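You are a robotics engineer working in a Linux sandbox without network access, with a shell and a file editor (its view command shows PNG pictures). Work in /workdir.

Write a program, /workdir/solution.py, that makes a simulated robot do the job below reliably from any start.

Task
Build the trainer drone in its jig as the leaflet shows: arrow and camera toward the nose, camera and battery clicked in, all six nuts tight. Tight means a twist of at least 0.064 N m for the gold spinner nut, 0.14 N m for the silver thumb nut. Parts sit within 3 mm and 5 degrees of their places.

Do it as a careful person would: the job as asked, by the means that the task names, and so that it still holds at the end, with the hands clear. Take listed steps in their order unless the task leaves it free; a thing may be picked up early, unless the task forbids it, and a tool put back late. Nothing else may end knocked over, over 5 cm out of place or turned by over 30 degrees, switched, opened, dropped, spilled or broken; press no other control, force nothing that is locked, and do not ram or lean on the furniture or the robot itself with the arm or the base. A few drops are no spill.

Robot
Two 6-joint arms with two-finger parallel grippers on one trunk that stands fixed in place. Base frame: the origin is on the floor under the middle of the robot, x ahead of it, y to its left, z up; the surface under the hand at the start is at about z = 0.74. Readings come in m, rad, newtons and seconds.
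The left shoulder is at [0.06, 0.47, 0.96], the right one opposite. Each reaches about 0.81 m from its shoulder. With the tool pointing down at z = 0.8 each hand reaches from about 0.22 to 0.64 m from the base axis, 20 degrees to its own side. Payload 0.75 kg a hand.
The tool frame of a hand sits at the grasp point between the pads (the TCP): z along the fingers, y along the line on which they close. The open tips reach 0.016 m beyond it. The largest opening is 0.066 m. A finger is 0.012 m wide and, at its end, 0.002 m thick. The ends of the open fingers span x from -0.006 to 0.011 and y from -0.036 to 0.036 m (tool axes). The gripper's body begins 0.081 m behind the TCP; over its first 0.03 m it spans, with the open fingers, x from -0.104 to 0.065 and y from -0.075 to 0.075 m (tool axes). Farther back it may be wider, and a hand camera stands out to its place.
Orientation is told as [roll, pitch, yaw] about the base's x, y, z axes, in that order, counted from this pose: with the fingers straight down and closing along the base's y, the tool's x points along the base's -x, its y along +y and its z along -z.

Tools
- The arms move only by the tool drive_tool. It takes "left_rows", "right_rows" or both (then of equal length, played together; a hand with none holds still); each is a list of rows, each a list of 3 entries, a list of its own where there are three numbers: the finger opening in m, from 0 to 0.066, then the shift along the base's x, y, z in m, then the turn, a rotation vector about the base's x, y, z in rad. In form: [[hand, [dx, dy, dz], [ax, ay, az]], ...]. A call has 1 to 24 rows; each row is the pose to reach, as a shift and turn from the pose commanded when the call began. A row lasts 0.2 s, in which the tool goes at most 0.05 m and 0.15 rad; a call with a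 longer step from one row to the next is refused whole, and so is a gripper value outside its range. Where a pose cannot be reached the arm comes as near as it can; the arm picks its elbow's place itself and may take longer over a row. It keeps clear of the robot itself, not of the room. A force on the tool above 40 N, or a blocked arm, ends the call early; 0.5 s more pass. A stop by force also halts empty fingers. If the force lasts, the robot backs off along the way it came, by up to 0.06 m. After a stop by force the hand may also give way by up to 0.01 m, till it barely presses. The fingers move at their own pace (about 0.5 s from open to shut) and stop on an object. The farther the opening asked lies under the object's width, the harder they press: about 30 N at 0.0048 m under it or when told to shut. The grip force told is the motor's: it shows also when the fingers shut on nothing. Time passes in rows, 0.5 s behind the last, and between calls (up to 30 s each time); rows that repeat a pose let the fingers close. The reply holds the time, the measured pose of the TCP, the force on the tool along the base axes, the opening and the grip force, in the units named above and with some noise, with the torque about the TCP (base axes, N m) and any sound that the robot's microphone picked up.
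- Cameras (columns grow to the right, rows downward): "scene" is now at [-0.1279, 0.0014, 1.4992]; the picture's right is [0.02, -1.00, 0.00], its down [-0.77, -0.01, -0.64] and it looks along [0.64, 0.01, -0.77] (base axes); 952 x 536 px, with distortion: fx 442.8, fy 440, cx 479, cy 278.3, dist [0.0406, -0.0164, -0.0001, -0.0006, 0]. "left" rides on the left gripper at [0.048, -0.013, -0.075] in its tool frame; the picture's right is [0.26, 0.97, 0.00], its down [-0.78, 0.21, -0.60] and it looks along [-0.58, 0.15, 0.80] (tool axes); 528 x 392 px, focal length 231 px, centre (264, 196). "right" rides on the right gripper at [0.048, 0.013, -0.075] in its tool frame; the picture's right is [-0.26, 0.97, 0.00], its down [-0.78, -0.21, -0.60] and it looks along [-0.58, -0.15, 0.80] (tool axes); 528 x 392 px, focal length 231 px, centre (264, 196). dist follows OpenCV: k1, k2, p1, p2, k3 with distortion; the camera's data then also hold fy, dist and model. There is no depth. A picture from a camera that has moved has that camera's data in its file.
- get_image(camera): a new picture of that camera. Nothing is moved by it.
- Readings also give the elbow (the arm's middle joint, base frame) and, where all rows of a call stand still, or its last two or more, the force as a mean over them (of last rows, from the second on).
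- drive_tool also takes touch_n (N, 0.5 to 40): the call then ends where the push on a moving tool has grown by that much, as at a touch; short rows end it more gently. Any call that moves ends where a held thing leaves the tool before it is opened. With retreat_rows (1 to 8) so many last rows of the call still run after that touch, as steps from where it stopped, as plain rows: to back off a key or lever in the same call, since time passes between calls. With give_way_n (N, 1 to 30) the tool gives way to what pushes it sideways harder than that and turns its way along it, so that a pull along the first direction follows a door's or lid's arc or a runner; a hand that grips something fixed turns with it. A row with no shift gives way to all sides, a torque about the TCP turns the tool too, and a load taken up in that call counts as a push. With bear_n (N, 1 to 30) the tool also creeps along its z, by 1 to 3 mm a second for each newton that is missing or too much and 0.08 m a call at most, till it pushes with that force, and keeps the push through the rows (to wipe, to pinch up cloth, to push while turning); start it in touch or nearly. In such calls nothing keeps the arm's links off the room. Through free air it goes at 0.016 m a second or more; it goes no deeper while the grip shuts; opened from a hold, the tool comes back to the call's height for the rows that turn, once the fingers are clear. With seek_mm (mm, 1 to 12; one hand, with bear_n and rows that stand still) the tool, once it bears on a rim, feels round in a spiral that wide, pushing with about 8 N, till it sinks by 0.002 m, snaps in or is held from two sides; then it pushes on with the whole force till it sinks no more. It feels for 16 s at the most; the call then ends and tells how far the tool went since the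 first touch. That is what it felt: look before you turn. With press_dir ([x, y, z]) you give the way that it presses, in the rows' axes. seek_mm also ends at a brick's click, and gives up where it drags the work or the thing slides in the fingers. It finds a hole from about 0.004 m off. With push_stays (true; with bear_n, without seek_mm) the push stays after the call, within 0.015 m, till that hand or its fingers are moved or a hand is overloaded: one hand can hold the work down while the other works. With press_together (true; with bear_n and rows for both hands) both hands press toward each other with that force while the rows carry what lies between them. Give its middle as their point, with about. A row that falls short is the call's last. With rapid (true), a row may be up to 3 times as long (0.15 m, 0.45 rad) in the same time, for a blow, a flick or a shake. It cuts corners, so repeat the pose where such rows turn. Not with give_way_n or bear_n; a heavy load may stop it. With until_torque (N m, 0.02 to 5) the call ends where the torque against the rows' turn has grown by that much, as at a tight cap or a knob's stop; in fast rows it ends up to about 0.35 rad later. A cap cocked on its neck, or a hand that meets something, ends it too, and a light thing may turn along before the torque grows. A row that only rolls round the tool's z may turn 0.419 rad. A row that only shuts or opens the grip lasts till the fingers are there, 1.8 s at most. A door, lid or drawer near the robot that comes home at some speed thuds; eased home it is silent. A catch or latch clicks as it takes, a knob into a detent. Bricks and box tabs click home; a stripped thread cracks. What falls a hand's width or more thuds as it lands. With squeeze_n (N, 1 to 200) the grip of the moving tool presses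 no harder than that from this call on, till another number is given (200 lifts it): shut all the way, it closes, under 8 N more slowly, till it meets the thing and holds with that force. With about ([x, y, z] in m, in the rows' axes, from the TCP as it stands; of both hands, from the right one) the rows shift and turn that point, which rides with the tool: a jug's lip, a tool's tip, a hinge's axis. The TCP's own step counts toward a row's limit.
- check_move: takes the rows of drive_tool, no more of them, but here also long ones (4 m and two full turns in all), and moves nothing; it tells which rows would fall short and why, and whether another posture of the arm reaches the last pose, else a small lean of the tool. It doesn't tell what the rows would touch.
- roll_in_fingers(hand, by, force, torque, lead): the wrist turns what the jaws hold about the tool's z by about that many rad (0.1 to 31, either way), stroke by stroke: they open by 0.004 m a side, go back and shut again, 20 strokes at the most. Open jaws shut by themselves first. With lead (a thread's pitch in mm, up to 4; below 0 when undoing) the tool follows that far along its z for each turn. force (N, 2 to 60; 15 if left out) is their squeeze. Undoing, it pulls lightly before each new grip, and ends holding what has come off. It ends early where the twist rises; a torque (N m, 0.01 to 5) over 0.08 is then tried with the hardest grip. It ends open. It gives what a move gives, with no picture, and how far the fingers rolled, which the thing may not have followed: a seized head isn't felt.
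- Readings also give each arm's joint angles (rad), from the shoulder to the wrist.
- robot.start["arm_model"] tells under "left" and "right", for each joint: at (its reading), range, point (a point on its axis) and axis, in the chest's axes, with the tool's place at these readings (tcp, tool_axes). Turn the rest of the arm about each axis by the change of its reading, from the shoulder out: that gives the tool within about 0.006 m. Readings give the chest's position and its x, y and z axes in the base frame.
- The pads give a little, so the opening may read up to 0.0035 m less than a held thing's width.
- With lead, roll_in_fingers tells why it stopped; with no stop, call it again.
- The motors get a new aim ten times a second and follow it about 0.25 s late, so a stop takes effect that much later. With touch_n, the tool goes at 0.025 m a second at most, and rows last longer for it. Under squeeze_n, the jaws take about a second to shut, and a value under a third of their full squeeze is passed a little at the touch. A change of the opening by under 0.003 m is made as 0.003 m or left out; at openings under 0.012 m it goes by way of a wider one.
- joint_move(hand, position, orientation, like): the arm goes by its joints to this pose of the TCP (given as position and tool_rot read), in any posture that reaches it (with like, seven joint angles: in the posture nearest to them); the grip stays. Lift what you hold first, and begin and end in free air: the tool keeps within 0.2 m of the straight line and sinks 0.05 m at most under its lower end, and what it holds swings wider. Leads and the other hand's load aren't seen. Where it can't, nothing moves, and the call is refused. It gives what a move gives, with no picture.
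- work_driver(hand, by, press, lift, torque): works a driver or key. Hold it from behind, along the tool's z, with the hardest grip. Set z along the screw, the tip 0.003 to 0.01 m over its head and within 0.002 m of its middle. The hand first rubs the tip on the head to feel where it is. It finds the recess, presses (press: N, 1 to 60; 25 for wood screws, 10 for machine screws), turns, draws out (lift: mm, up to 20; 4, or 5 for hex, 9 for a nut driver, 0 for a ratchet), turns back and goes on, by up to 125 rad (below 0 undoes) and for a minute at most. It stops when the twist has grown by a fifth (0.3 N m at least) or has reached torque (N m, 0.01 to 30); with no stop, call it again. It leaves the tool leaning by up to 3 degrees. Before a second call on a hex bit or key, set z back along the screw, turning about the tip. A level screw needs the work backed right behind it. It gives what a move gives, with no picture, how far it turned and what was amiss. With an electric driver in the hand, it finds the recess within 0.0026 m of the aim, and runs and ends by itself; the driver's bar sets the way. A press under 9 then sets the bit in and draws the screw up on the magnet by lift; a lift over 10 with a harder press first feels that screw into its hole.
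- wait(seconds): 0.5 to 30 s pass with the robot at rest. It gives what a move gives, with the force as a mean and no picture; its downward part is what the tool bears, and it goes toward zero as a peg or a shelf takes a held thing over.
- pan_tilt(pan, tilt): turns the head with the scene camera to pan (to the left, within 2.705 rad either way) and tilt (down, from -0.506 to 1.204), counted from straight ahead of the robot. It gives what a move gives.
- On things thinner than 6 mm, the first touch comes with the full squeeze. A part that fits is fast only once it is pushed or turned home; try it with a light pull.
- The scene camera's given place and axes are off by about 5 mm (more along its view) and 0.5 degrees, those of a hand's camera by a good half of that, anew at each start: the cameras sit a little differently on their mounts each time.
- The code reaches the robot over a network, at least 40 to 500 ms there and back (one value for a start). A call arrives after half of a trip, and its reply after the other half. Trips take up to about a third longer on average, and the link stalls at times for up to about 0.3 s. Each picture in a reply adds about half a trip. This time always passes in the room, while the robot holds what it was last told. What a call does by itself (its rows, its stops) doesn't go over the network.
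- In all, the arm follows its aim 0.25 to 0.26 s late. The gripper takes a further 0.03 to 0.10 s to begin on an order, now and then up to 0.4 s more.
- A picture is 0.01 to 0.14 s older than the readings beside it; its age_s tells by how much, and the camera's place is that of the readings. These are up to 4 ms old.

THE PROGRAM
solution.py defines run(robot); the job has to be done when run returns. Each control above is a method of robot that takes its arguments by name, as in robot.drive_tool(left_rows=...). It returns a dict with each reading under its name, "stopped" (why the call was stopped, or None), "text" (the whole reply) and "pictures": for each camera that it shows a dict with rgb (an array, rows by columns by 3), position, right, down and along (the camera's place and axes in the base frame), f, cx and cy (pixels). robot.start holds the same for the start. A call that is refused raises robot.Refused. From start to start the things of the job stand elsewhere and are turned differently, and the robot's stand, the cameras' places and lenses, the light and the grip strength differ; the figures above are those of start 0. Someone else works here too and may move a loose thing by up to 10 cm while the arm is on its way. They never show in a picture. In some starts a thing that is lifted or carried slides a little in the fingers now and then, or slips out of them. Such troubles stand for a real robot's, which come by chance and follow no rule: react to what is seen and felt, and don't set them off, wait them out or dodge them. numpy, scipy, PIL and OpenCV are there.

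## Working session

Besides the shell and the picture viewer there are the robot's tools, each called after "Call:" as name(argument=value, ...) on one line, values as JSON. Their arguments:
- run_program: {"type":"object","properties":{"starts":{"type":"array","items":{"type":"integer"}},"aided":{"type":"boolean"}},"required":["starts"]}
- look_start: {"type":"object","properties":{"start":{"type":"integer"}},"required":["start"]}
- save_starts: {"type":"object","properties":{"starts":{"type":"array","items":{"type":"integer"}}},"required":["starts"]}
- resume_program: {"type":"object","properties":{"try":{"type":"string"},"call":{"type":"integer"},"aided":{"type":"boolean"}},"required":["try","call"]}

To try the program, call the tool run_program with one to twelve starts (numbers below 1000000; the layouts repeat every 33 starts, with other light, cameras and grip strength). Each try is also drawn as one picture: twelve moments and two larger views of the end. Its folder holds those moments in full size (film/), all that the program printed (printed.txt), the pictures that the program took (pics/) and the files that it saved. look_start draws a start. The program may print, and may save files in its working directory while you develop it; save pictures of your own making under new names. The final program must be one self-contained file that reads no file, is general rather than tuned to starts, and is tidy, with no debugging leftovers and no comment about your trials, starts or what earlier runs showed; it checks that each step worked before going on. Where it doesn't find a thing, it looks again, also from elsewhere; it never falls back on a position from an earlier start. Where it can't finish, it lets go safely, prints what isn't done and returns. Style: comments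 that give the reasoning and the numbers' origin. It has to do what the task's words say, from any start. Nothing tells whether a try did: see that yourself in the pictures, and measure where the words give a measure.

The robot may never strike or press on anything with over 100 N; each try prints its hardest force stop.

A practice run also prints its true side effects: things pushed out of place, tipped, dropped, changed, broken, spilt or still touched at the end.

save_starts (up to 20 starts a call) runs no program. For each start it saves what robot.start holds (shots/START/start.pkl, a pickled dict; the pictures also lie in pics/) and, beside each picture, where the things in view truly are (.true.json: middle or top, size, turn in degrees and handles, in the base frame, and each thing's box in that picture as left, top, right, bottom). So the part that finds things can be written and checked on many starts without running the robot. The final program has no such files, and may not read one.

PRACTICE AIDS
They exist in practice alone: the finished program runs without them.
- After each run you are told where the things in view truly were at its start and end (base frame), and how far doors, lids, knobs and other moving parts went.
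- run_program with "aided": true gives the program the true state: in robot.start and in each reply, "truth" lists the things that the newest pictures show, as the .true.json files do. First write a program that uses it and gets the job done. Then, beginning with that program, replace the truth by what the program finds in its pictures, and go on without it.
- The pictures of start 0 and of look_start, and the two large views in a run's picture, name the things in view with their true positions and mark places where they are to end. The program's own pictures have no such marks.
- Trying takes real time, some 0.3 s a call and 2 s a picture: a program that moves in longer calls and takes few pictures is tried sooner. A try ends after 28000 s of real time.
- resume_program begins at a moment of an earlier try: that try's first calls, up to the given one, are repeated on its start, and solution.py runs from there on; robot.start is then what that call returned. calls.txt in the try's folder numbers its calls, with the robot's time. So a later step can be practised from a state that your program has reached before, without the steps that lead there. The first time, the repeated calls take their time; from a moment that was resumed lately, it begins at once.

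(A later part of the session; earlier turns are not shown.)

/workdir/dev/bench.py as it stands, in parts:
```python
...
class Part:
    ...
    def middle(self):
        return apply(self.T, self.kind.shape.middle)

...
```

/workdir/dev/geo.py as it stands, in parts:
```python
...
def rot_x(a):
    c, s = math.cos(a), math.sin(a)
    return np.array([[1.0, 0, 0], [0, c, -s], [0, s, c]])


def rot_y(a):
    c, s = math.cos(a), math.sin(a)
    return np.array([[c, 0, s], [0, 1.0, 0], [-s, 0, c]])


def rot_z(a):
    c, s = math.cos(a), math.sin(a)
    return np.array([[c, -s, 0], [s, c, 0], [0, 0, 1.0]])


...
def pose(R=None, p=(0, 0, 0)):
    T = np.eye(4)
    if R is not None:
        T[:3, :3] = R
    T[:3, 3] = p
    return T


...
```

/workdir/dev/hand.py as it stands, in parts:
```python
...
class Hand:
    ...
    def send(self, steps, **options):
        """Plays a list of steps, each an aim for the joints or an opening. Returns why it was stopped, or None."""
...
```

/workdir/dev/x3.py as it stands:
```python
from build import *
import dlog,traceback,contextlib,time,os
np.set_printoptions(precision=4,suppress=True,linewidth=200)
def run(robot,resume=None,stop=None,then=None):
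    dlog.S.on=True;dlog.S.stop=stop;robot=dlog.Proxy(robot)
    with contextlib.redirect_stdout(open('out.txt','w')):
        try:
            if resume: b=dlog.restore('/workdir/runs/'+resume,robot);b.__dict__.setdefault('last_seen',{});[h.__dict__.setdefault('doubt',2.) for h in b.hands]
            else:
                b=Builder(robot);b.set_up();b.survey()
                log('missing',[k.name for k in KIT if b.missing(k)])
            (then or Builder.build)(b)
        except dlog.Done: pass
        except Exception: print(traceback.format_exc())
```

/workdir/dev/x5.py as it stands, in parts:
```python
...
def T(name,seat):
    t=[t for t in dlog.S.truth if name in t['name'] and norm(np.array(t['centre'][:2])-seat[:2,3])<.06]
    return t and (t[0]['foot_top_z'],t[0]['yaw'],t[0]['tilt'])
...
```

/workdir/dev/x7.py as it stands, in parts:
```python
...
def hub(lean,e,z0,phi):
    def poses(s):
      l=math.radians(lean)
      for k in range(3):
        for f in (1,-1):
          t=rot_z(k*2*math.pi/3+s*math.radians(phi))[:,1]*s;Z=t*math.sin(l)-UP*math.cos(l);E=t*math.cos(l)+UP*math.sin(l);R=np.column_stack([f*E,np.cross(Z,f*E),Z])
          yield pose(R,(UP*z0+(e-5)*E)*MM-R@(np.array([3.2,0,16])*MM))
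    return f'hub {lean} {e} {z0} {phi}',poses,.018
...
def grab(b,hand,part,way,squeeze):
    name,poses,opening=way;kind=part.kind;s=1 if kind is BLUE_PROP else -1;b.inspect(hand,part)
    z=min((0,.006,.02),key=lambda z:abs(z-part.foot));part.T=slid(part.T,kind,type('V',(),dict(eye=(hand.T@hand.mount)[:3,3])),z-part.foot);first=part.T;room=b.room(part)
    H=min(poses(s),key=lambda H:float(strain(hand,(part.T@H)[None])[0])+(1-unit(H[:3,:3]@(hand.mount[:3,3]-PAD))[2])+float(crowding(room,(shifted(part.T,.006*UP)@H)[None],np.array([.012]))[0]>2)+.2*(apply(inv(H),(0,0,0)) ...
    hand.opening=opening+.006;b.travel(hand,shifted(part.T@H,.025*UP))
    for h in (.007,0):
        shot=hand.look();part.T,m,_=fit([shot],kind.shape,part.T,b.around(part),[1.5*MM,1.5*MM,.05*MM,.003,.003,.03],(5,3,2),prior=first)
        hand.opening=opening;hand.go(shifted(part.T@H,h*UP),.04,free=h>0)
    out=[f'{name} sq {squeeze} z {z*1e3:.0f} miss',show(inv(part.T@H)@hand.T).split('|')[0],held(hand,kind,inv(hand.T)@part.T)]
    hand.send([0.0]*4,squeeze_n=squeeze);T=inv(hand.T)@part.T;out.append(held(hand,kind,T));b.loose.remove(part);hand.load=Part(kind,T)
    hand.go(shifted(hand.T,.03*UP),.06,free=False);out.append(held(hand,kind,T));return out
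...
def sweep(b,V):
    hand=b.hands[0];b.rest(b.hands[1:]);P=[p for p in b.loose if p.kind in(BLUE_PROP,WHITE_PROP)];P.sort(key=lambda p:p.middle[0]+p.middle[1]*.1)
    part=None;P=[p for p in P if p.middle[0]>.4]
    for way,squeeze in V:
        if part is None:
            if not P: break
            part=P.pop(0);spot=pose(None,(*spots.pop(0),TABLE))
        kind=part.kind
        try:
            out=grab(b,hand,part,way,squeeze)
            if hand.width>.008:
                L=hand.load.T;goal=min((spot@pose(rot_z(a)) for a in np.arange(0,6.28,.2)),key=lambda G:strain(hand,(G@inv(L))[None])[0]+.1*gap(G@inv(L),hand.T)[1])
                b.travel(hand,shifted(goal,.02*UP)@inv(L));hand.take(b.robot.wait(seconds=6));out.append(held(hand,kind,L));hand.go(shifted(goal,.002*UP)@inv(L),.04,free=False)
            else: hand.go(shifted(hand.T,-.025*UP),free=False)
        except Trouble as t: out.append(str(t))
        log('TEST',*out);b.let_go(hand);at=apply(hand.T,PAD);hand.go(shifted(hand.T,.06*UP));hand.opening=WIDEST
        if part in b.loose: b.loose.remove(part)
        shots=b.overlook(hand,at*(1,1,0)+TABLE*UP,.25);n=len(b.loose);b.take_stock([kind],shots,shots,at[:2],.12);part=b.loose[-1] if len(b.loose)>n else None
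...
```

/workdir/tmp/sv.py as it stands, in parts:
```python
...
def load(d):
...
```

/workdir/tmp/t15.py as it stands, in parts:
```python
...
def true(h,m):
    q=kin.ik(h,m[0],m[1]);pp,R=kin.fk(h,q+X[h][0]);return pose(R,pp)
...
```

```bash
cd /workdir; cut -c1-230 runs/029_start0/out.txt | grep -v "settle\|flat\|inspect"
```

```text
 658 TEST leaned 46 0 0 sq 200 z 20 miss [1.7 -1.5 -2.2  | w 27.7 z 24 yaw 0 tilt 0 | w 0.0 z 46 yaw 17 tilt 75 | w 0.0 z 76 yaw 13 tilt 79
 679 TEST leaned 46 0 35 sq 200 z 20 miss [-0.1 0.3 -0.8  | w 28.0 z 24 yaw 0 tilt 0 | w 0.0  | w 0.0 
 701 TEST leaned 46 0 0 sq 200 z 0 miss [-0.9 0.0 -5.3  | w 27.7 z 4 yaw 9 tilt 0 | w 0.0 z 3 yaw 4 tilt 8 | w 0.0 z 4 yaw 3 tilt 0
 725 TEST leaned 46 0 -35 sq 200 z 0 miss [0.0 1.4 -0.8  | w 28.0 z 4 yaw 4 tilt 0 | w 15.4 z 4 yaw 2 tilt 0 | w 15.4 z 32 yaw 2 tilt 0 | w 15.4 z 24 yaw -2 tilt 1
 747 TEST leaned 46 0 35 sq 200 z 0 miss [0.1 -0.0 -0.5  | w 28.0 z 4 yaw -3 tilt 0 | w 0.0 z 3 yaw -2 tilt 8 | w 0.0 z 4 yaw -3 tilt 0
 771 TEST leaned 46 6 -45 sq 200 z 0 miss [-1.5 0.4 -2.0  | w 27.2 z 4 yaw -3 tilt 0 | w 17.6 z 4 yaw 0 tilt 1 | w 17.9 z 32 yaw 0 tilt 1 | w 17.6 z 23 yaw -2 tilt 1
 796 TEST leaned 42 0 0 sq 200 z 0 miss [-0.1 0.1 0.0  | w 27.7 z 4 yaw -2 tilt 0 | w 17.4 z 4 yaw -2 tilt 0 | w 17.4 z 34 yaw -1 tilt 0 | w 17.4 z 23 yaw -5 tilt 0
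 820 TEST leaned 52 0 0 sq 200 z 0 miss [-0.2 0.2 0.1  | w 28.0 z 4 yaw -4 tilt 0 | w 13.7 z 4 yaw -7 tilt 1 | w 13.7 z 34 yaw -7 tilt 1 | w 13.7 z 23 yaw -8 tilt 2
 844 TEST leaned 52 0 -35 sq 200 z 0 miss [-0.3 -0.1 0.5  | w 27.7 z 4 yaw -8 tilt 0 | w 13.4 z 3 yaw -11 tilt 5 | w 13.4 z 30 yaw -12 tilt 6 | w 13.2 z 22 yaw -10 tilt 6
 866 TEST leaned 46 -8 0 sq 200 z 0 miss [-0.8 -0.0 -1.8  | w 27.7 z 4 yaw -10 tilt 0 | w 9.2 z 8 yaw -12 tilt 21 | w 0.3 z 46 yaw -7 tilt 73
 887 TEST leaned 38 0 0 sq 200 z 0 miss [-1.3 -1.3 -0.6  | w 28.0 z 4 yaw 24 tilt 0 | w 13.4 z 9 yaw 23 tilt 23 | w 0.3 z 45 yaw 23 tilt 79
```

```bash
cd /workdir/dev; cat >> x7.py <<'E'
def leaned(r,roll,lean,deep=0):
    def poses(s):
      l=math.radians(lean)
      for k in range(3):
        for f in (0,math.pi):
          R=rot_z(k*2*math.pi/3)@rot_x(math.radians(roll)*s)@rot_y(l)@DOWN@rot_z(f);z=-deep+3*math.cos(l)+5*abs(math.sin(l));yield pose(R,rot_z(k*2*math.pi/3)@np.array([r,1.0*s,z])*MM-R@PAD)
    return f'leaned {r} {roll} {lean} {deep}',poses,.028
def props(b):
    sweep(b,[(leaned(29,15,0,4),200)]);sweep(b,[(leaned(45,12,35,4),200),(leaned(45,11,0),200),(leaned(45,11,35),200),(leaned(45,11,20),200),(leaned(45,11,45),200),(leaned(45,11,-35),200),(leaned(45,18,0,-1),200),(leaned(38,12,0),200),(leaned(38,12,30),200),(leaned(45,11,35),12)])
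    sweep(b,[(leaned(45,11,0),200)]);sweep(b,[(leaned(29,15,35,4),200)])
E
python - <<'E'
s=open('x7.py').read()
s=s.replace("    out=[f'{name} sq","    if (inv(part.T@H)@hand.T)[2,3]<-.002: hand.go(part.T@H,.03,free=False)\n    out=[f'{name} sq").replace("P=[p for p in P if p.middle[0]>.4]","P=[p for p in P if p.middle[0]>.4 and p.middle[1]<.4]")
open('x7.py','w').write(s)
E
```

```text
(no output)
```

Call:
resume_program(try="024_start0", call=639, aided=true)

```text
start 0: the program ran to its end; ended at 2357 s after 298 calls; force stops 0; side effects: none; picture: runs/030_start0/film.png
truly, at the start (base frame, m): bottom plate middle [0.665, -0.165, 0.767], turned -176.0 degrees; red motor arm middle [0.364, -0.246, 0.76], turned -1.0 degrees; red motor arm middle [0.363, -0.144, 0.76], turned 82.0 degrees; grey motor arm middle [0.422, -0.346, 0.76], turned 76.0 degrees; grey motor arm middle [0.367, -0.516, 0.76], turned 72.0 degrees; clamp plate middle [0.533, -0.26, 0.765], turned -58.0 degrees; autopilot board middle [0.345, -0.029, 0.748], turned -146.0 degrees; battery plate middle [0.642, -0.459, 0.751], turned -84.0 degrees; white propeller middle [0.454, 0.327, 0.764], turned 0.0 degrees; blue propeller middle [0.586, 0.329, 0.764], turned 0.0 degrees; white propeller middle [0.454, 0.191, 0.764], turned 0.0 degrees; blue propeller middle [0.573, 0.205, 0.75], turned 6.0 degrees; yellow camera middle [0.354, 0.054, 0.751], turned 157.0 degrees; silver thumb nut middle [0.408, 0.092, 0.746], turned 147.0 degrees; silver thumb nut middle [0.523, 0.429, 0.746], turned -35.0 degrees; trainer battery middle [0.323, -0.381, 0.756], turned 45.0 degrees
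truly, at the end (base frame, m): bottom plate middle [0.493, -0.05, 0.791], turned -90.0 degrees; red motor arm middle [0.454, -0.103, 0.788], turned -134.0 degrees; red motor arm middle [0.454, 0.004, 0.788], turned 134.0 degrees; grey motor arm middle [0.559, 0.001, 0.788], turned 43.0 degrees; grey motor arm middle [0.558, -0.102, 0.788], turned -44.0 degrees; clamp plate middle [0.505, -0.05, 0.787], turned -90.0 degrees; battery plate middle [0.505, -0.051, 0.808], turned -90.0 degrees; white propeller middle [0.33, 0.394, 0.744], turned -3.0 degrees; blue propeller middle [0.338, 0.557, 0.744], turned 0.0 degrees; white propeller middle [0.322, -0.012, 0.744], turned -57.0 degrees; blue propeller middle [0.589, 0.211, 0.749], turned -62.0 degrees; yellow camera middle [0.427, -0.049, 0.781], turned -90.0 degrees; silver thumb nut middle [0.557, -0.05, 0.813], turned -130.0 degrees; silver thumb nut middle [0.453, -0.05, 0.812], turned -10.0 degrees; trainer battery middle [0.323, -0.381, 0.756], turned 45.0 degrees; gold spinner nut middle [0.356, 0.126, 0.747], turned 30.0 degrees
```

```bash
cd /workdir; cut -c1-230 runs/030_start0/out.txt | grep -v "settle\|flat\|inspect"
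```

```text
 660 TEST leaned 29 15 0 4 sq 200 z 20 miss [0.3 0.4 -1.1  | w 27.7 z 24 yaw 0 tilt 0 | w 19.6 z 24 yaw 7 tilt 3 | w 19.6 z 51 yaw 7 tilt 3 | w 19.6 z 21 yaw -57 tilt 3
 683 TEST leaned 45 12 35 4 sq 200 z 20 miss [-0.3 -0.2 -0.3  | w 27.7 z 24 yaw 0 tilt 0 | w 0.0 z 22 yaw -10 tilt 7 | w 0.0 z 24 yaw -10 tilt 0
 707 TEST leaned 45 11 0 0 sq 200 z 20 miss [-0.1 1.0 -0.8  | w 28.0 z 24 yaw -15 tilt 0 | w 17.6 z 24 yaw -13 tilt 1 | w 17.6 z 52 yaw -13 tilt 1 | w 17.6 z 22 yaw 20 tilt 1
 728 TEST leaned 45 11 35 0 sq 200 z 0 miss [-0.3 -0.2 -1.1  | w 26.9 z 4 yaw 20 tilt 0 | w 0.0 z 6 yaw 17 tilt 6 | w 0.0 z 4 yaw 16 tilt 0
 750 TEST leaned 45 11 20 0 sq 200 z 0 miss [0.2 -0.0 -1.3  | w 27.7 z 4 yaw 13 tilt 0 | w 0.0 z 6 yaw 10 tilt 6 | w 0.0 z 4 yaw 9 tilt 0
 772 TEST leaned 45 11 45 0 sq 200 z 0 miss [-1.1 1.2 -1.9  | w 27.4 z 4 yaw 9 tilt 0 | w 0.0 z 6 yaw 11 tilt 7 | w 0.0 z 4 yaw 10 tilt 0
 796 TEST leaned 45 11 -35 0 sq 200 z 0 miss [-0.7 0.2 -1.7  | w 27.7 z 4 yaw 8 tilt 0 | w 15.7 z 4 yaw 9 tilt 2 | w 15.7 z 32 yaw 9 tilt 2 | w 15.7 z 24 yaw 13 tilt 2
 818 TEST leaned 45 18 0 -1 sq 200 z 0 miss [0.2 1.9 -2.6  | w 27.4 z 4 yaw 13 tilt 0 | w 0.0 z 4 yaw 11 tilt 3 | w 0.0 z 4 yaw 11 tilt 0
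 842 TEST leaned 38 12 0 0 sq 200 z 0 miss [0.2 0.1 -1.6  | w 27.4 z 4 yaw 11 tilt 0 | w 17.9 z 3 yaw 9 tilt 6 | w 17.9 z 30 yaw 9 tilt 6 | w 17.9 z 22 yaw 10 tilt 6
 863 TEST leaned 38 12 30 0 sq 200 z 0 miss [1.4 -0.0 -0.2  | w 28.0 z 4 yaw 10 tilt 0 | w 0.0 z 3 yaw 4 tilt 4 | w 0.0 z 4 yaw 4 tilt 0
 884 TEST leaned 45 11 35 0 sq 12 z 0 miss [-0.2 -0.4 -0.8  | w 28.0 z 4 yaw -1 tilt 0 | w 0.0 z 3 yaw -2 tilt 8 | w 0.0 z 4 yaw -2 tilt 0
 906 TEST leaned 45 11 0 0 sq 200 z 6 miss [0.9 -0.2 -0.7  | w 28.3 z 10 yaw 6 tilt 0 | w 10.9 z 14 yaw 2 tilt 32 | w 0.3 z 47 yaw -48 tilt 92
 931 TEST leaned 29 15 35 4 sq 200 z 20 miss [-1.9 1.2 0.3  | w 28.0 z 24 yaw 0 tilt 0 | w 18.8 z 24 yaw -1 tilt 1 | w 18.8 z 51 yaw -1 tilt 1 | w 18.8 z 21 yaw 0 tilt 2
```

```bash
cd /workdir; ls shots | tr '\n' ' '; ls shots/0 shots/0/pics; python - <<'E'
import json,glob,math,pickle,numpy as np
J=pickle.load(open('tmp/jigs.pkl','rb'))
n=0;flat=0
for s in range(33):
    fs=glob.glob(f'shots/{s}/pics/*scene*.true.json')
    if not fs: continue
    d=json.load(open(fs[0]));L=d if isinstance(d,list) else d.get('things',d);o=[]
    for t in L:
        if 'prop' in t['name']:
            c=t['centre'];dl,dr=(math.hypot(c[0]-.06,c[1]-y) for y in(.47,-.47));z=t['foot_top_z'];peg=abs(z[0]-.76)<.0015 and t['tilt']<3
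            n+=1;flat+=not peg
            o.append(f"{'L' if dl<dr else 'R'}{min(dl,dr):.2f}"+('' if peg else f"[z{(z[0]+z[1])/2*1e3-743.5:.0f} t{t['tilt']}]"))
    j=J[s] if not isinstance(J,dict) else J[s];j=np.array(j);jx,jy=(j[:2,3] if j.shape==(4,4) else j[:2])
    m=[(min(math.hypot(jx+a*.0873-.06,jy+b*.0873-y) for y in(.47,-.47)),'L' if jy+b*.0873>0 else 'R') for a in(1,-1) for b in(1,-1)]
    print(s,' '.join(o),'| motors',' '.join(f'{h}{d:.2f}' for d,h in m))
print(n,flat)
E
```

```text
0 1 10 11 12 13 14 15 16 17 18 19 2 20 21 22 23 24 25 26 27 28 29 3 30 31 32 4 5 6 7 8 9 shots/0:
pics
start.pkl

shots/0/pics:
000_left.json
000_left.png
000_left.true.json
000_right.json
000_right.png
000_right.true.json
000_scene.json
000_scene.png
000_scene.true.json
0 L0.42 L0.54 L0.48 L0.58[z6 t0] | motors L0.69 R0.63 L0.56 R0.49
1 L0.34 L0.48 L0.35[z6 t0] L0.49 | motors L0.56 L0.66 L0.41 L0.55
2 L0.44 L0.56 L0.51 L0.62 | motors R0.71 R0.61 R0.58 R0.46
3 L0.40 L0.53 L0.45[z24 t28] L0.57 | motors L0.65 R0.66 L0.52 R0.53
4 L0.42 L0.54 L0.48 L0.58[z22 t28] | motors L0.68 R0.63 L0.56 R0.49
5 L0.36 L0.48 L0.41[z6 t11] L0.53 | motors L0.62 R0.62 L0.50 R0.49
6 L0.45 L0.58 L0.49[z0 t0] L0.62 | motors L0.70 R0.69 L0.56 R0.55
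7 L0.46 L0.58 L0.55 L0.65 | motors R0.68 R0.59 R0.56 R0.44
8 L0.40 L0.53 L0.44[z6 t0] L0.57 | motors L0.66 R0.66 L0.53 R0.53
9 L0.36 L0.48 L0.41 L0.53 | motors L0.62 R0.62 L0.49 R0.49
10 L0.40 L0.53 L0.47[z6 t0] L0.58[z6 t0] | motors L0.65 R0.65 L0.52 R0.52
11 L0.47 L0.59 L0.53[z6 t11] L0.64 | motors L0.72 R0.66 L0.59 R0.52
12 L0.44 L0.56 L0.53[z6 t0] L0.62 | motors R0.71 R0.61 R0.59 R0.46
13 L0.42 L0.54 L0.48 L0.61[z6 t0] | motors L0.70 R0.62 L0.58 R0.48
14 L0.47 L0.59 L0.53[z15 t31] L0.64 | motors L0.72 R0.66 L0.59 R0.52
15 L0.40 L0.53 L0.43 L0.55 | motors L0.63 R0.68 L0.49 R0.55
16 L0.38[z14 t30] L0.50 L0.42[z6 t0] L0.55 | motors L0.64 R0.59 L0.52 R0.46
17 L0.40 L0.53 L0.45[z6 t0] L0.57[z6 t0] | motors L0.62 R0.68 L0.48 R0.56
18 L0.40 L0.53 L0.42[z21 t32] L0.57[z6 t0] | motors L0.63 R0.68 L0.50 R0.56
19 L0.44 L0.56 L0.51 L0.62 | motors R0.70 R0.60 R0.58 R0.46
20 L0.45[z6 t0] L0.56 L0.51 L0.62 | motors R0.70 R0.60 R0.58 R0.45
21 L0.36 L0.48 L0.43[z6 t0] L0.54[z6 t0] | motors L0.61 R0.62 L0.48 R0.50
22 L0.40 L0.53 L0.43[z6 t0] L0.55 | motors L0.63 R0.69 L0.49 R0.56
23 L0.40 L0.53 L0.42[z6 t0] L0.53 | motors L0.58 L0.67 L0.43 L0.54
24 L0.40[z6 t0] L0.53 L0.47[z6 t0] L0.57 | motors L0.66 R0.65 L0.53 R0.52
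25 L0.40 L0.53 L0.47[z6 t0] L0.57 | motors L0.65 R0.64 L0.52 R0.51
26 L0.36 L0.48 L0.43[z-0 t6] L0.53 | motors L0.61 R0.62 L0.49 R0.49
27 L0.44 L0.56 L0.51 L0.62 | motors R0.71 R0.61 R0.58 R0.46
28 L0.45 L0.58 L0.51[z6 t0] L0.62 | motors L0.70 R0.69 L0.56 R0.55
29 L0.42 L0.54 L0.49[z3 t9] L0.59 | motors L0.69 R0.62 L0.57 R0.48
30 L0.41[z6 t0] L0.53 L0.43 L0.55 | motors L0.63 R0.67 L0.49 R0.55
31 L0.46 L0.58 L0.55 L0.65 | motors R0.67 R0.58 R0.54 R0.43
32 L0.44 L0.56 L0.51 L0.63[z3 t9] | motors R0.69 R0.59 R0.57 R0.45
132 32
```

```bash
cd /workdir/dev; cat >> x7.py <<'E'
def props(b):
    sweep(b,[(leaned(29,15,35,4),.015),(leaned(29,10,35,1.5),.015),(leaned(29,6,35,1.5),.015),(leaned(31,10,20,1.5),.015),(leaned(27,10,45,1.5),.015),(leaned(31,10,0,1.5),.015),(leaned(36,8,0,1.5),.0145),(leaned(36,8,10,1.5),.0145),(leaned(40,8,0,1.5),.014),(leaned(40,8,10,1.5),.014),(leaned(36,8,-30,1.5),.0145),(leaned(29,14,35,1.5),.015),(leaned(33,10,35,3),.015)])
E
python - <<'E'
s=open('x7.py').read()
s=s.replace("hand.send([0.0]*4,squeeze_n=squeeze)","hand.send([squeeze]*4,squeeze_n=200)").replace("if hand.width>.008:","if hand.width>squeeze+.0015:")
open('x7.py','w').write(s)
E
```

```text
(no output)
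```

Call:
resume_program(try="024_start0", call=639, aided=true)

```text
start 0: the program ran to its end; ended at 2379 s after 310 calls; force stops 0; side effects: none; picture: runs/031_start0/film.png
truly, at the start (base frame, m): bottom plate middle [0.665, -0.165, 0.767], turned -176.0 degrees; red motor arm middle [0.364, -0.246, 0.76], turned -1.0 degrees; red motor arm middle [0.363, -0.144, 0.76], turned 82.0 degrees; grey motor arm middle [0.422, -0.346, 0.76], turned 76.0 degrees; grey motor arm middle [0.367, -0.516, 0.76], turned 72.0 degrees; clamp plate middle [0.533, -0.26, 0.765], turned -58.0 degrees; autopilot board middle [0.345, -0.029, 0.748], turned -146.0 degrees; battery plate middle [0.642, -0.459, 0.751], turned -84.0 degrees; white propeller middle [0.454, 0.327, 0.764], turned 0.0 degrees; blue propeller middle [0.586, 0.329, 0.764], turned 0.0 degrees; white propeller middle [0.454, 0.191, 0.764], turned 0.0 degrees; blue propeller middle [0.573, 0.205, 0.75], turned 6.0 degrees; yellow camera middle [0.354, 0.054, 0.751], turned 157.0 degrees; silver thumb nut middle [0.408, 0.092, 0.746], turned 147.0 degrees; silver thumb nut middle [0.523, 0.429, 0.746], turned -35.0 degrees; trainer battery middle [0.323, -0.381, 0.756], turned 45.0 degrees
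truly, at the end (base frame, m): bottom plate middle [0.493, -0.05, 0.791], turned -90.0 degrees; red motor arm middle [0.454, -0.103, 0.788], turned -134.0 degrees; red motor arm middle [0.454, 0.004, 0.788], turned 134.0 degrees; grey motor arm middle [0.559, 0.001, 0.788], turned 43.0 degrees; grey motor arm middle [0.558, -0.102, 0.788], turned -44.0 degrees; clamp plate middle [0.505, -0.05, 0.787], turned -90.0 degrees; autopilot board middle [0.506, -0.05, 0.783], turned -90.0 degrees; battery plate middle [0.505, -0.051, 0.808], turned -90.0 degrees; white propeller middle [0.454, 0.327, 0.764], turned 0.0 degrees; blue propeller middle [0.586, 0.329, 0.764], turned 0.0 degrees; white propeller middle [0.321, -0.015, 0.744], turned -51.0 degrees; blue propeller middle [0.573, 0.205, 0.75], turned 6.0 degrees; yellow camera middle [0.427, -0.049, 0.781], turned -90.0 degrees; silver thumb nut middle [0.557, -0.05, 0.813], turned -130.0 degrees; silver thumb nut middle [0.453, -0.05, 0.812], turned -10.0 degrees; trainer battery middle [0.323, -0.381, 0.756], turned 45.0 degrees
```

```bash
cd /workdir; cut -c1-230 runs/031_start0/out.txt | grep -v "settle\|flat\|inspect"
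```

```text
 660 TEST leaned 29 15 35 4 sq 0.015 z 20 miss [-0.6 0.5 0.2  | w 27.7 z 24 yaw 0 tilt 0 | w 19.3 z 24 yaw 4 tilt 2 | w 19.0 z 50 yaw 1 tilt 2 | w 19.0 z 72 yaw -50 tilt 2
 683 TEST leaned 29 10 35 1.5 sq 0.015 z 0 miss [2.7 -1.9 -2.8  | w 28.3 z 4 yaw -50 tilt 0 | w 16.5 z 8 yaw -50 tilt 10 | w 15.4 z 4 yaw -49 tilt 0
 706 TEST leaned 29 6 35 1.5 sq 0.015 z 0 miss [2.2 -1.4 -1.8  | w 28.3 z 4 yaw -49 tilt 0 | w 16.2 z 6 yaw -50 tilt 7 | w 15.4 z 4 yaw -48 tilt 0
 730 TEST leaned 31 10 20 1.5 sq 0.015 z 0 miss [2.0 -1.0 -2.9  | w 28.6 z 4 yaw -48 tilt 0 | w 16.5 z 12 yaw -49 tilt 16 | w 13.7 z 4 yaw -46 tilt 0
 753 TEST leaned 27 10 45 1.5 sq 0.015 z 0 miss [-3.2 2.7 -3.7  | w 28.3 z 4 yaw -46 tilt 0 | w 16.8 z 6 yaw -49 tilt 7 | w 15.4 z 4 yaw -46 tilt 0
 777 TEST leaned 31 10 0 1.5 sq 0.015 z 0 miss [1.3 -2.2 -3.6  | w 28.3 z 4 yaw -46 tilt 0 | w 17.9 z 6 yaw -46 tilt 5 | w 15.1 z 4 yaw -43 tilt 0
 800 TEST leaned 36 8 0 1.5 sq 0.0145 z 0 miss [0.2 -0.7 -3.2  | w 28.3 z 4 yaw -43 tilt 0 | w 15.4 z 10 yaw -41 tilt 13 | w 14.3 z 4 yaw -40 tilt 0
 823 TEST leaned 36 8 10 1.5 sq 0.0145 z 0 miss [1.1 -1.1 -3.1  | w 28.0 z 4 yaw -40 tilt 0 | w 15.7 z 11 yaw -43 tilt 16 | w 14.0 z 4 yaw -42 tilt 0
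 849 TEST leaned 40 8 0 1.5 sq 0.014 z 0 miss [1.3 -1.7 -2.9  | w 28.0 z 4 yaw -42 tilt 0 | w 17.9 z 4 yaw -43 tilt 1 | w 17.9 z 32 yaw -42 tilt 1 | w 17.9 z 24 yaw -45 tilt 1
 872 TEST leaned 40 8 10 1.5 sq 0.014 z 0 miss [1.4 -2.0 -2.4  | w 27.7 z 4 yaw -45 tilt 0 | w 14.8 z 13 yaw -49 tilt 18 | w 13.4 z 4 yaw -49 tilt 0
 897 TEST leaned 36 8 -30 1.5 sq 0.0145 z 0 miss [1.0 0.1 -3.2  | w 28.0 z 4 yaw -49 tilt 0 | w 18.2 z 4 yaw -49 tilt 1 | w 18.2 z 30 yaw -48 tilt 1 | w 18.2 z 24 yaw -51 tilt 2
 920 TEST leaned 29 14 35 1.5 sq 0.015 z 0 miss [2.9 -2.0 -3.4  | w 28.6 z 4 yaw -51 tilt 0 | w 15.1 z 4 yaw -50 tilt 5 | w 14.6 z 4 yaw -50 tilt 0
 943 TEST leaned 33 10 35 3 sq 0.015 z 0 miss [3.1 -3.1 -3.7  | w 28.0 z 4 yaw -50 tilt 0 | w 15.7 z 10 yaw -52 tilt 14 | w 16.0 z 4 yaw -51 tilt 0
```

```bash
cd /workdir/dev; cat >> x7.py <<'E'
def props(b):
    V=[(-35,.5,2.5,-5),(-35,.5,2,-5),(-35,2,2,-5),(-35,-1,1,-5),(-35,.5,2,-20),(-35,2,2,-20),(-35,-1,1,-20),(-35,.5,2,-30),(-35,-2,0,-30),(-35,.5,2,10),(-20,1,2,-20),(-20,2.5,2,-20),(-20,-.5,1.5,-20),(-42,.5,2,-15),(-10,2,2,-15)]
    sweep(b,[(hub(*v),.006) for v in V])
E
```

```text
(no output)
```

Call:
resume_program(try="024_start0", call=639, aided=true)

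```text
start 0: the program ran to its end; ended at 2545 s after 369 calls; force stops 0; side effects: none; picture: runs/032_start0/film.png
truly, at the start (base frame, m): bottom plate middle [0.665, -0.165, 0.767], turned -176.0 degrees; red motor arm middle [0.364, -0.246, 0.76], turned -1.0 degrees; red motor arm middle [0.363, -0.144, 0.76], turned 82.0 degrees; grey motor arm middle [0.422, -0.346, 0.76], turned 76.0 degrees; grey motor arm middle [0.367, -0.516, 0.76], turned 72.0 degrees; clamp plate middle [0.533, -0.26, 0.765], turned -58.0 degrees; autopilot board middle [0.345, -0.029, 0.748], turned -146.0 degrees; battery plate middle [0.642, -0.459, 0.751], turned -84.0 degrees; white propeller middle [0.454, 0.327, 0.764], turned 0.0 degrees; blue propeller middle [0.586, 0.329, 0.764], turned 0.0 degrees; white propeller middle [0.454, 0.191, 0.764], turned 0.0 degrees; blue propeller middle [0.573, 0.205, 0.75], turned 6.0 degrees; yellow camera middle [0.354, 0.054, 0.751], turned 157.0 degrees; silver thumb nut middle [0.408, 0.092, 0.746], turned 147.0 degrees; silver thumb nut middle [0.523, 0.429, 0.746], turned -35.0 degrees; trainer battery middle [0.323, -0.381, 0.756], turned 45.0 degrees
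truly, at the end (base frame, m): bottom plate middle [0.493, -0.05, 0.791], turned -90.0 degrees; red motor arm middle [0.454, -0.103, 0.788], turned -134.0 degrees; red motor arm middle [0.454, 0.004, 0.788], turned 134.0 degrees; grey motor arm middle [0.559, 0.001, 0.788], turned 43.0 degrees; grey motor arm middle [0.558, -0.102, 0.788], turned -44.0 degrees; clamp plate middle [0.505, -0.05, 0.787], turned -90.0 degrees; autopilot board middle [0.506, -0.05, 0.783], turned -90.0 degrees; battery plate middle [0.505, -0.051, 0.808], turned -90.0 degrees; white propeller middle [0.454, 0.327, 0.764], turned 0.0 degrees; blue propeller middle [0.586, 0.329, 0.764], turned 0.0 degrees; white propeller middle [0.323, -0.006, 0.744], turned -25.0 degrees; blue propeller middle [0.573, 0.205, 0.75], turned 6.0 degrees; yellow camera middle [0.427, -0.049, 0.781], turned -90.0 degrees; silver thumb nut middle [0.557, -0.05, 0.813], turned -130.0 degrees; silver thumb nut middle [0.453, -0.05, 0.812], turned -10.0 degrees; trainer battery middle [0.323, -0.381, 0.756], turned 45.0 degrees
```

```bash
cd /workdir; cut -c1-230 runs/032_start0/out.txt | grep -v "settle\|flat\|inspect"
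```

```text
 660 TEST hub -35 0.5 2.5 -5 sq 0.006 z 20 miss [0.1 -0.4 -0.5  | w 17.6 z 24 yaw -1 tilt 9 | w 12.3 z 24 yaw -2 tilt 9 | w 12.0 z 52 yaw -2 tilt 9 | w 12.0 z 22 yaw -8 tilt 9
 681 TEST hub -35 0.5 2 -5 sq 0.006 z 0 miss [-1.3 0.5 -0.5  | w 17.9 z 4 yaw -8 tilt 0 | w 5.6 z 4 yaw -8 tilt 0 | w 5.6 z 4 yaw -8 tilt 0
 707 TEST hub -35 2 2 -5 sq 0.006 z 0 miss [2.7 -0.8 -1.6  | w 18.2 z 4 yaw -8 tilt 5 | w 11.8 z 4 yaw -9 tilt 0 | w 11.8 z 28 yaw -9 tilt 1 | w 11.8 z 22 yaw -6 tilt 1
 732 TEST hub -35 -1 1 -5 sq 0.006 z 0 miss [-2.0 1.5 -2.5  | w 17.9 z 4 yaw -7 tilt 4 | w 12.0 z 4 yaw -7 tilt 1 | w 12.0 z 31 yaw -7 tilt 0 | w 12.0 z 23 yaw -6 tilt 1
 759 TEST hub -35 0.5 2 -20 sq 0.006 z 0 miss [2.5 -1.3 -2.4  | w 17.9 z 3 yaw -9 tilt 8 | w 10.4 z 2 yaw -14 tilt 6 | w 10.4 z 30 yaw -15 tilt 6 | w 10.4 z 23 yaw -14 tilt 6
 781 TEST hub -35 2 2 -20 sq 0.006 z 0 miss [-2.7 2.4 -5.0  | w 17.9 z 4 yaw -13 tilt 3 | w 6.4 z 4 yaw -13 tilt 0 | w 5.9 z 4 yaw -14 tilt 0
 806 TEST hub -35 -1 1 -20 sq 0.006 z 0 miss [-1.2 0.4 -1.3  | w 17.9 z 3 yaw -16 tilt 4 | w 10.9 z 4 yaw -16 tilt 5 | w 10.9 z 32 yaw -16 tilt 5 | w 10.9 z 24 yaw -19 tilt 4
 832 TEST hub -35 0.5 2 -30 sq 0.006 z 0 miss [-2.5 1.3 -3.2  | w 17.9 z 3 yaw -21 tilt 6 | w 10.6 z 3 yaw -22 tilt 4 | w 10.6 z 32 yaw -22 tilt 4 | w 10.6 z 24 yaw -20 tilt 4
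 858 TEST hub -35 -2 0 -30 sq 0.006 z 0 miss [-4.4 -2.3 -4.0  | w 18.2 z 4 yaw -21 tilt 8 | w 10.4 z 4 yaw -20 tilt 6 | w 10.4 z 32 yaw -19 tilt 6 | w 10.4 z 24 yaw -21 tilt 6
 880 TEST hub -35 0.5 2 10 sq 0.006 z 0 miss [-9.4 -4.6 -8.0  | w 17.4 z 4 yaw -21 tilt 0 | w 5.0 z 4 yaw -21 tilt 0 | w 5.0 z 4 yaw -21 tilt 0
 906 TEST hub -20 1 2 -20 sq 0.006 z 0 miss [1.5 -0.4 -3.2  | w 17.9 z 3 yaw -21 tilt 7 | w 10.4 z 3 yaw -29 tilt 3 | w 10.4 z 33 yaw -29 tilt 3 | w 10.4 z 23 yaw -25 tilt 3
 928 TEST hub -20 2.5 2 -20 sq 0.006 z 0 miss [1.3 -1.8 -4.0  | w 17.9 z 2 yaw -26 tilt 4 | w 7.0 z 3 yaw -28 tilt 4 | w 5.9 z 4 yaw -28 tilt 0
 952 TEST hub -20 -0.5 1.5 -20 sq 0.006 z 0 miss [0.5 -0.2 -0.8  | w 18.2 z 4 yaw -28 tilt 0 | w 10.9 z 4 yaw -33 tilt 1 | w 10.9 z 31 yaw -33 tilt 1 | w 10.9 z 22 yaw -33 tilt 2
 977 TEST hub -42 0.5 2 -15 sq 0.006 z 0 miss [-1.9 -0.5 -0.9  | w 17.6 z 4 yaw -34 tilt 0 | w 10.4 z 4 yaw -42 tilt 1 | w 10.4 z 34 yaw -42 tilt 1 | w 10.4 z 24 yaw -20 tilt 1
1002 TEST hub -10 2 2 -15 sq 0.006 z 0 miss [-1.9 -0.7 -3.9  | w 17.9 z 4 yaw -19 tilt 3 | w 10.6 z 4 yaw -28 tilt 3 | w 10.6 z 32 yaw -28 tilt 2 | w 10.6 z 22 yaw -25 tilt 2
```

```bash
cd /workdir; wc -l dev/*.py; cat solution.py; ls runs | tail -20
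```

```text
    54 dev/arm.py
   187 dev/bench.py
   164 dev/build.py
   122 dev/calib.py
    62 dev/dbg.py
    51 dev/dlog.py
    45 dev/ex.py
   113 dev/find.py
    78 dev/geo.py
   229 dev/hand.py
    28 dev/kin.py
    62 dev/paints.py
   227 dev/parts.py
   270 dev/plan.py
    79 dev/pm.py
   107 dev/screw.py
    94 dev/shape.py
   190 dev/view.py
   164 dev/work.py
    60 dev/x1.py
    26 dev/x2.py
    14 dev/x3.py
    48 dev/x4.py
   100 dev/x5.py
    41 dev/x6.py
    81 dev/x7.py
  2696 total
import sys;sys.path.insert(0,'/workdir/dev')
import x3,x7
def run(robot): x3.run(robot,'024_start0/marks/639.pkl',then=x7.props)
013_start0
014_start0
015_start0
016_start0
017_start0
018_start0
019_start0
020_start0
021_start0
022_start0
023_start0
024_start0
025_start0
026_start0
027_start0
028_start0
029_start0
030_start0
031_start0
032_start0
```

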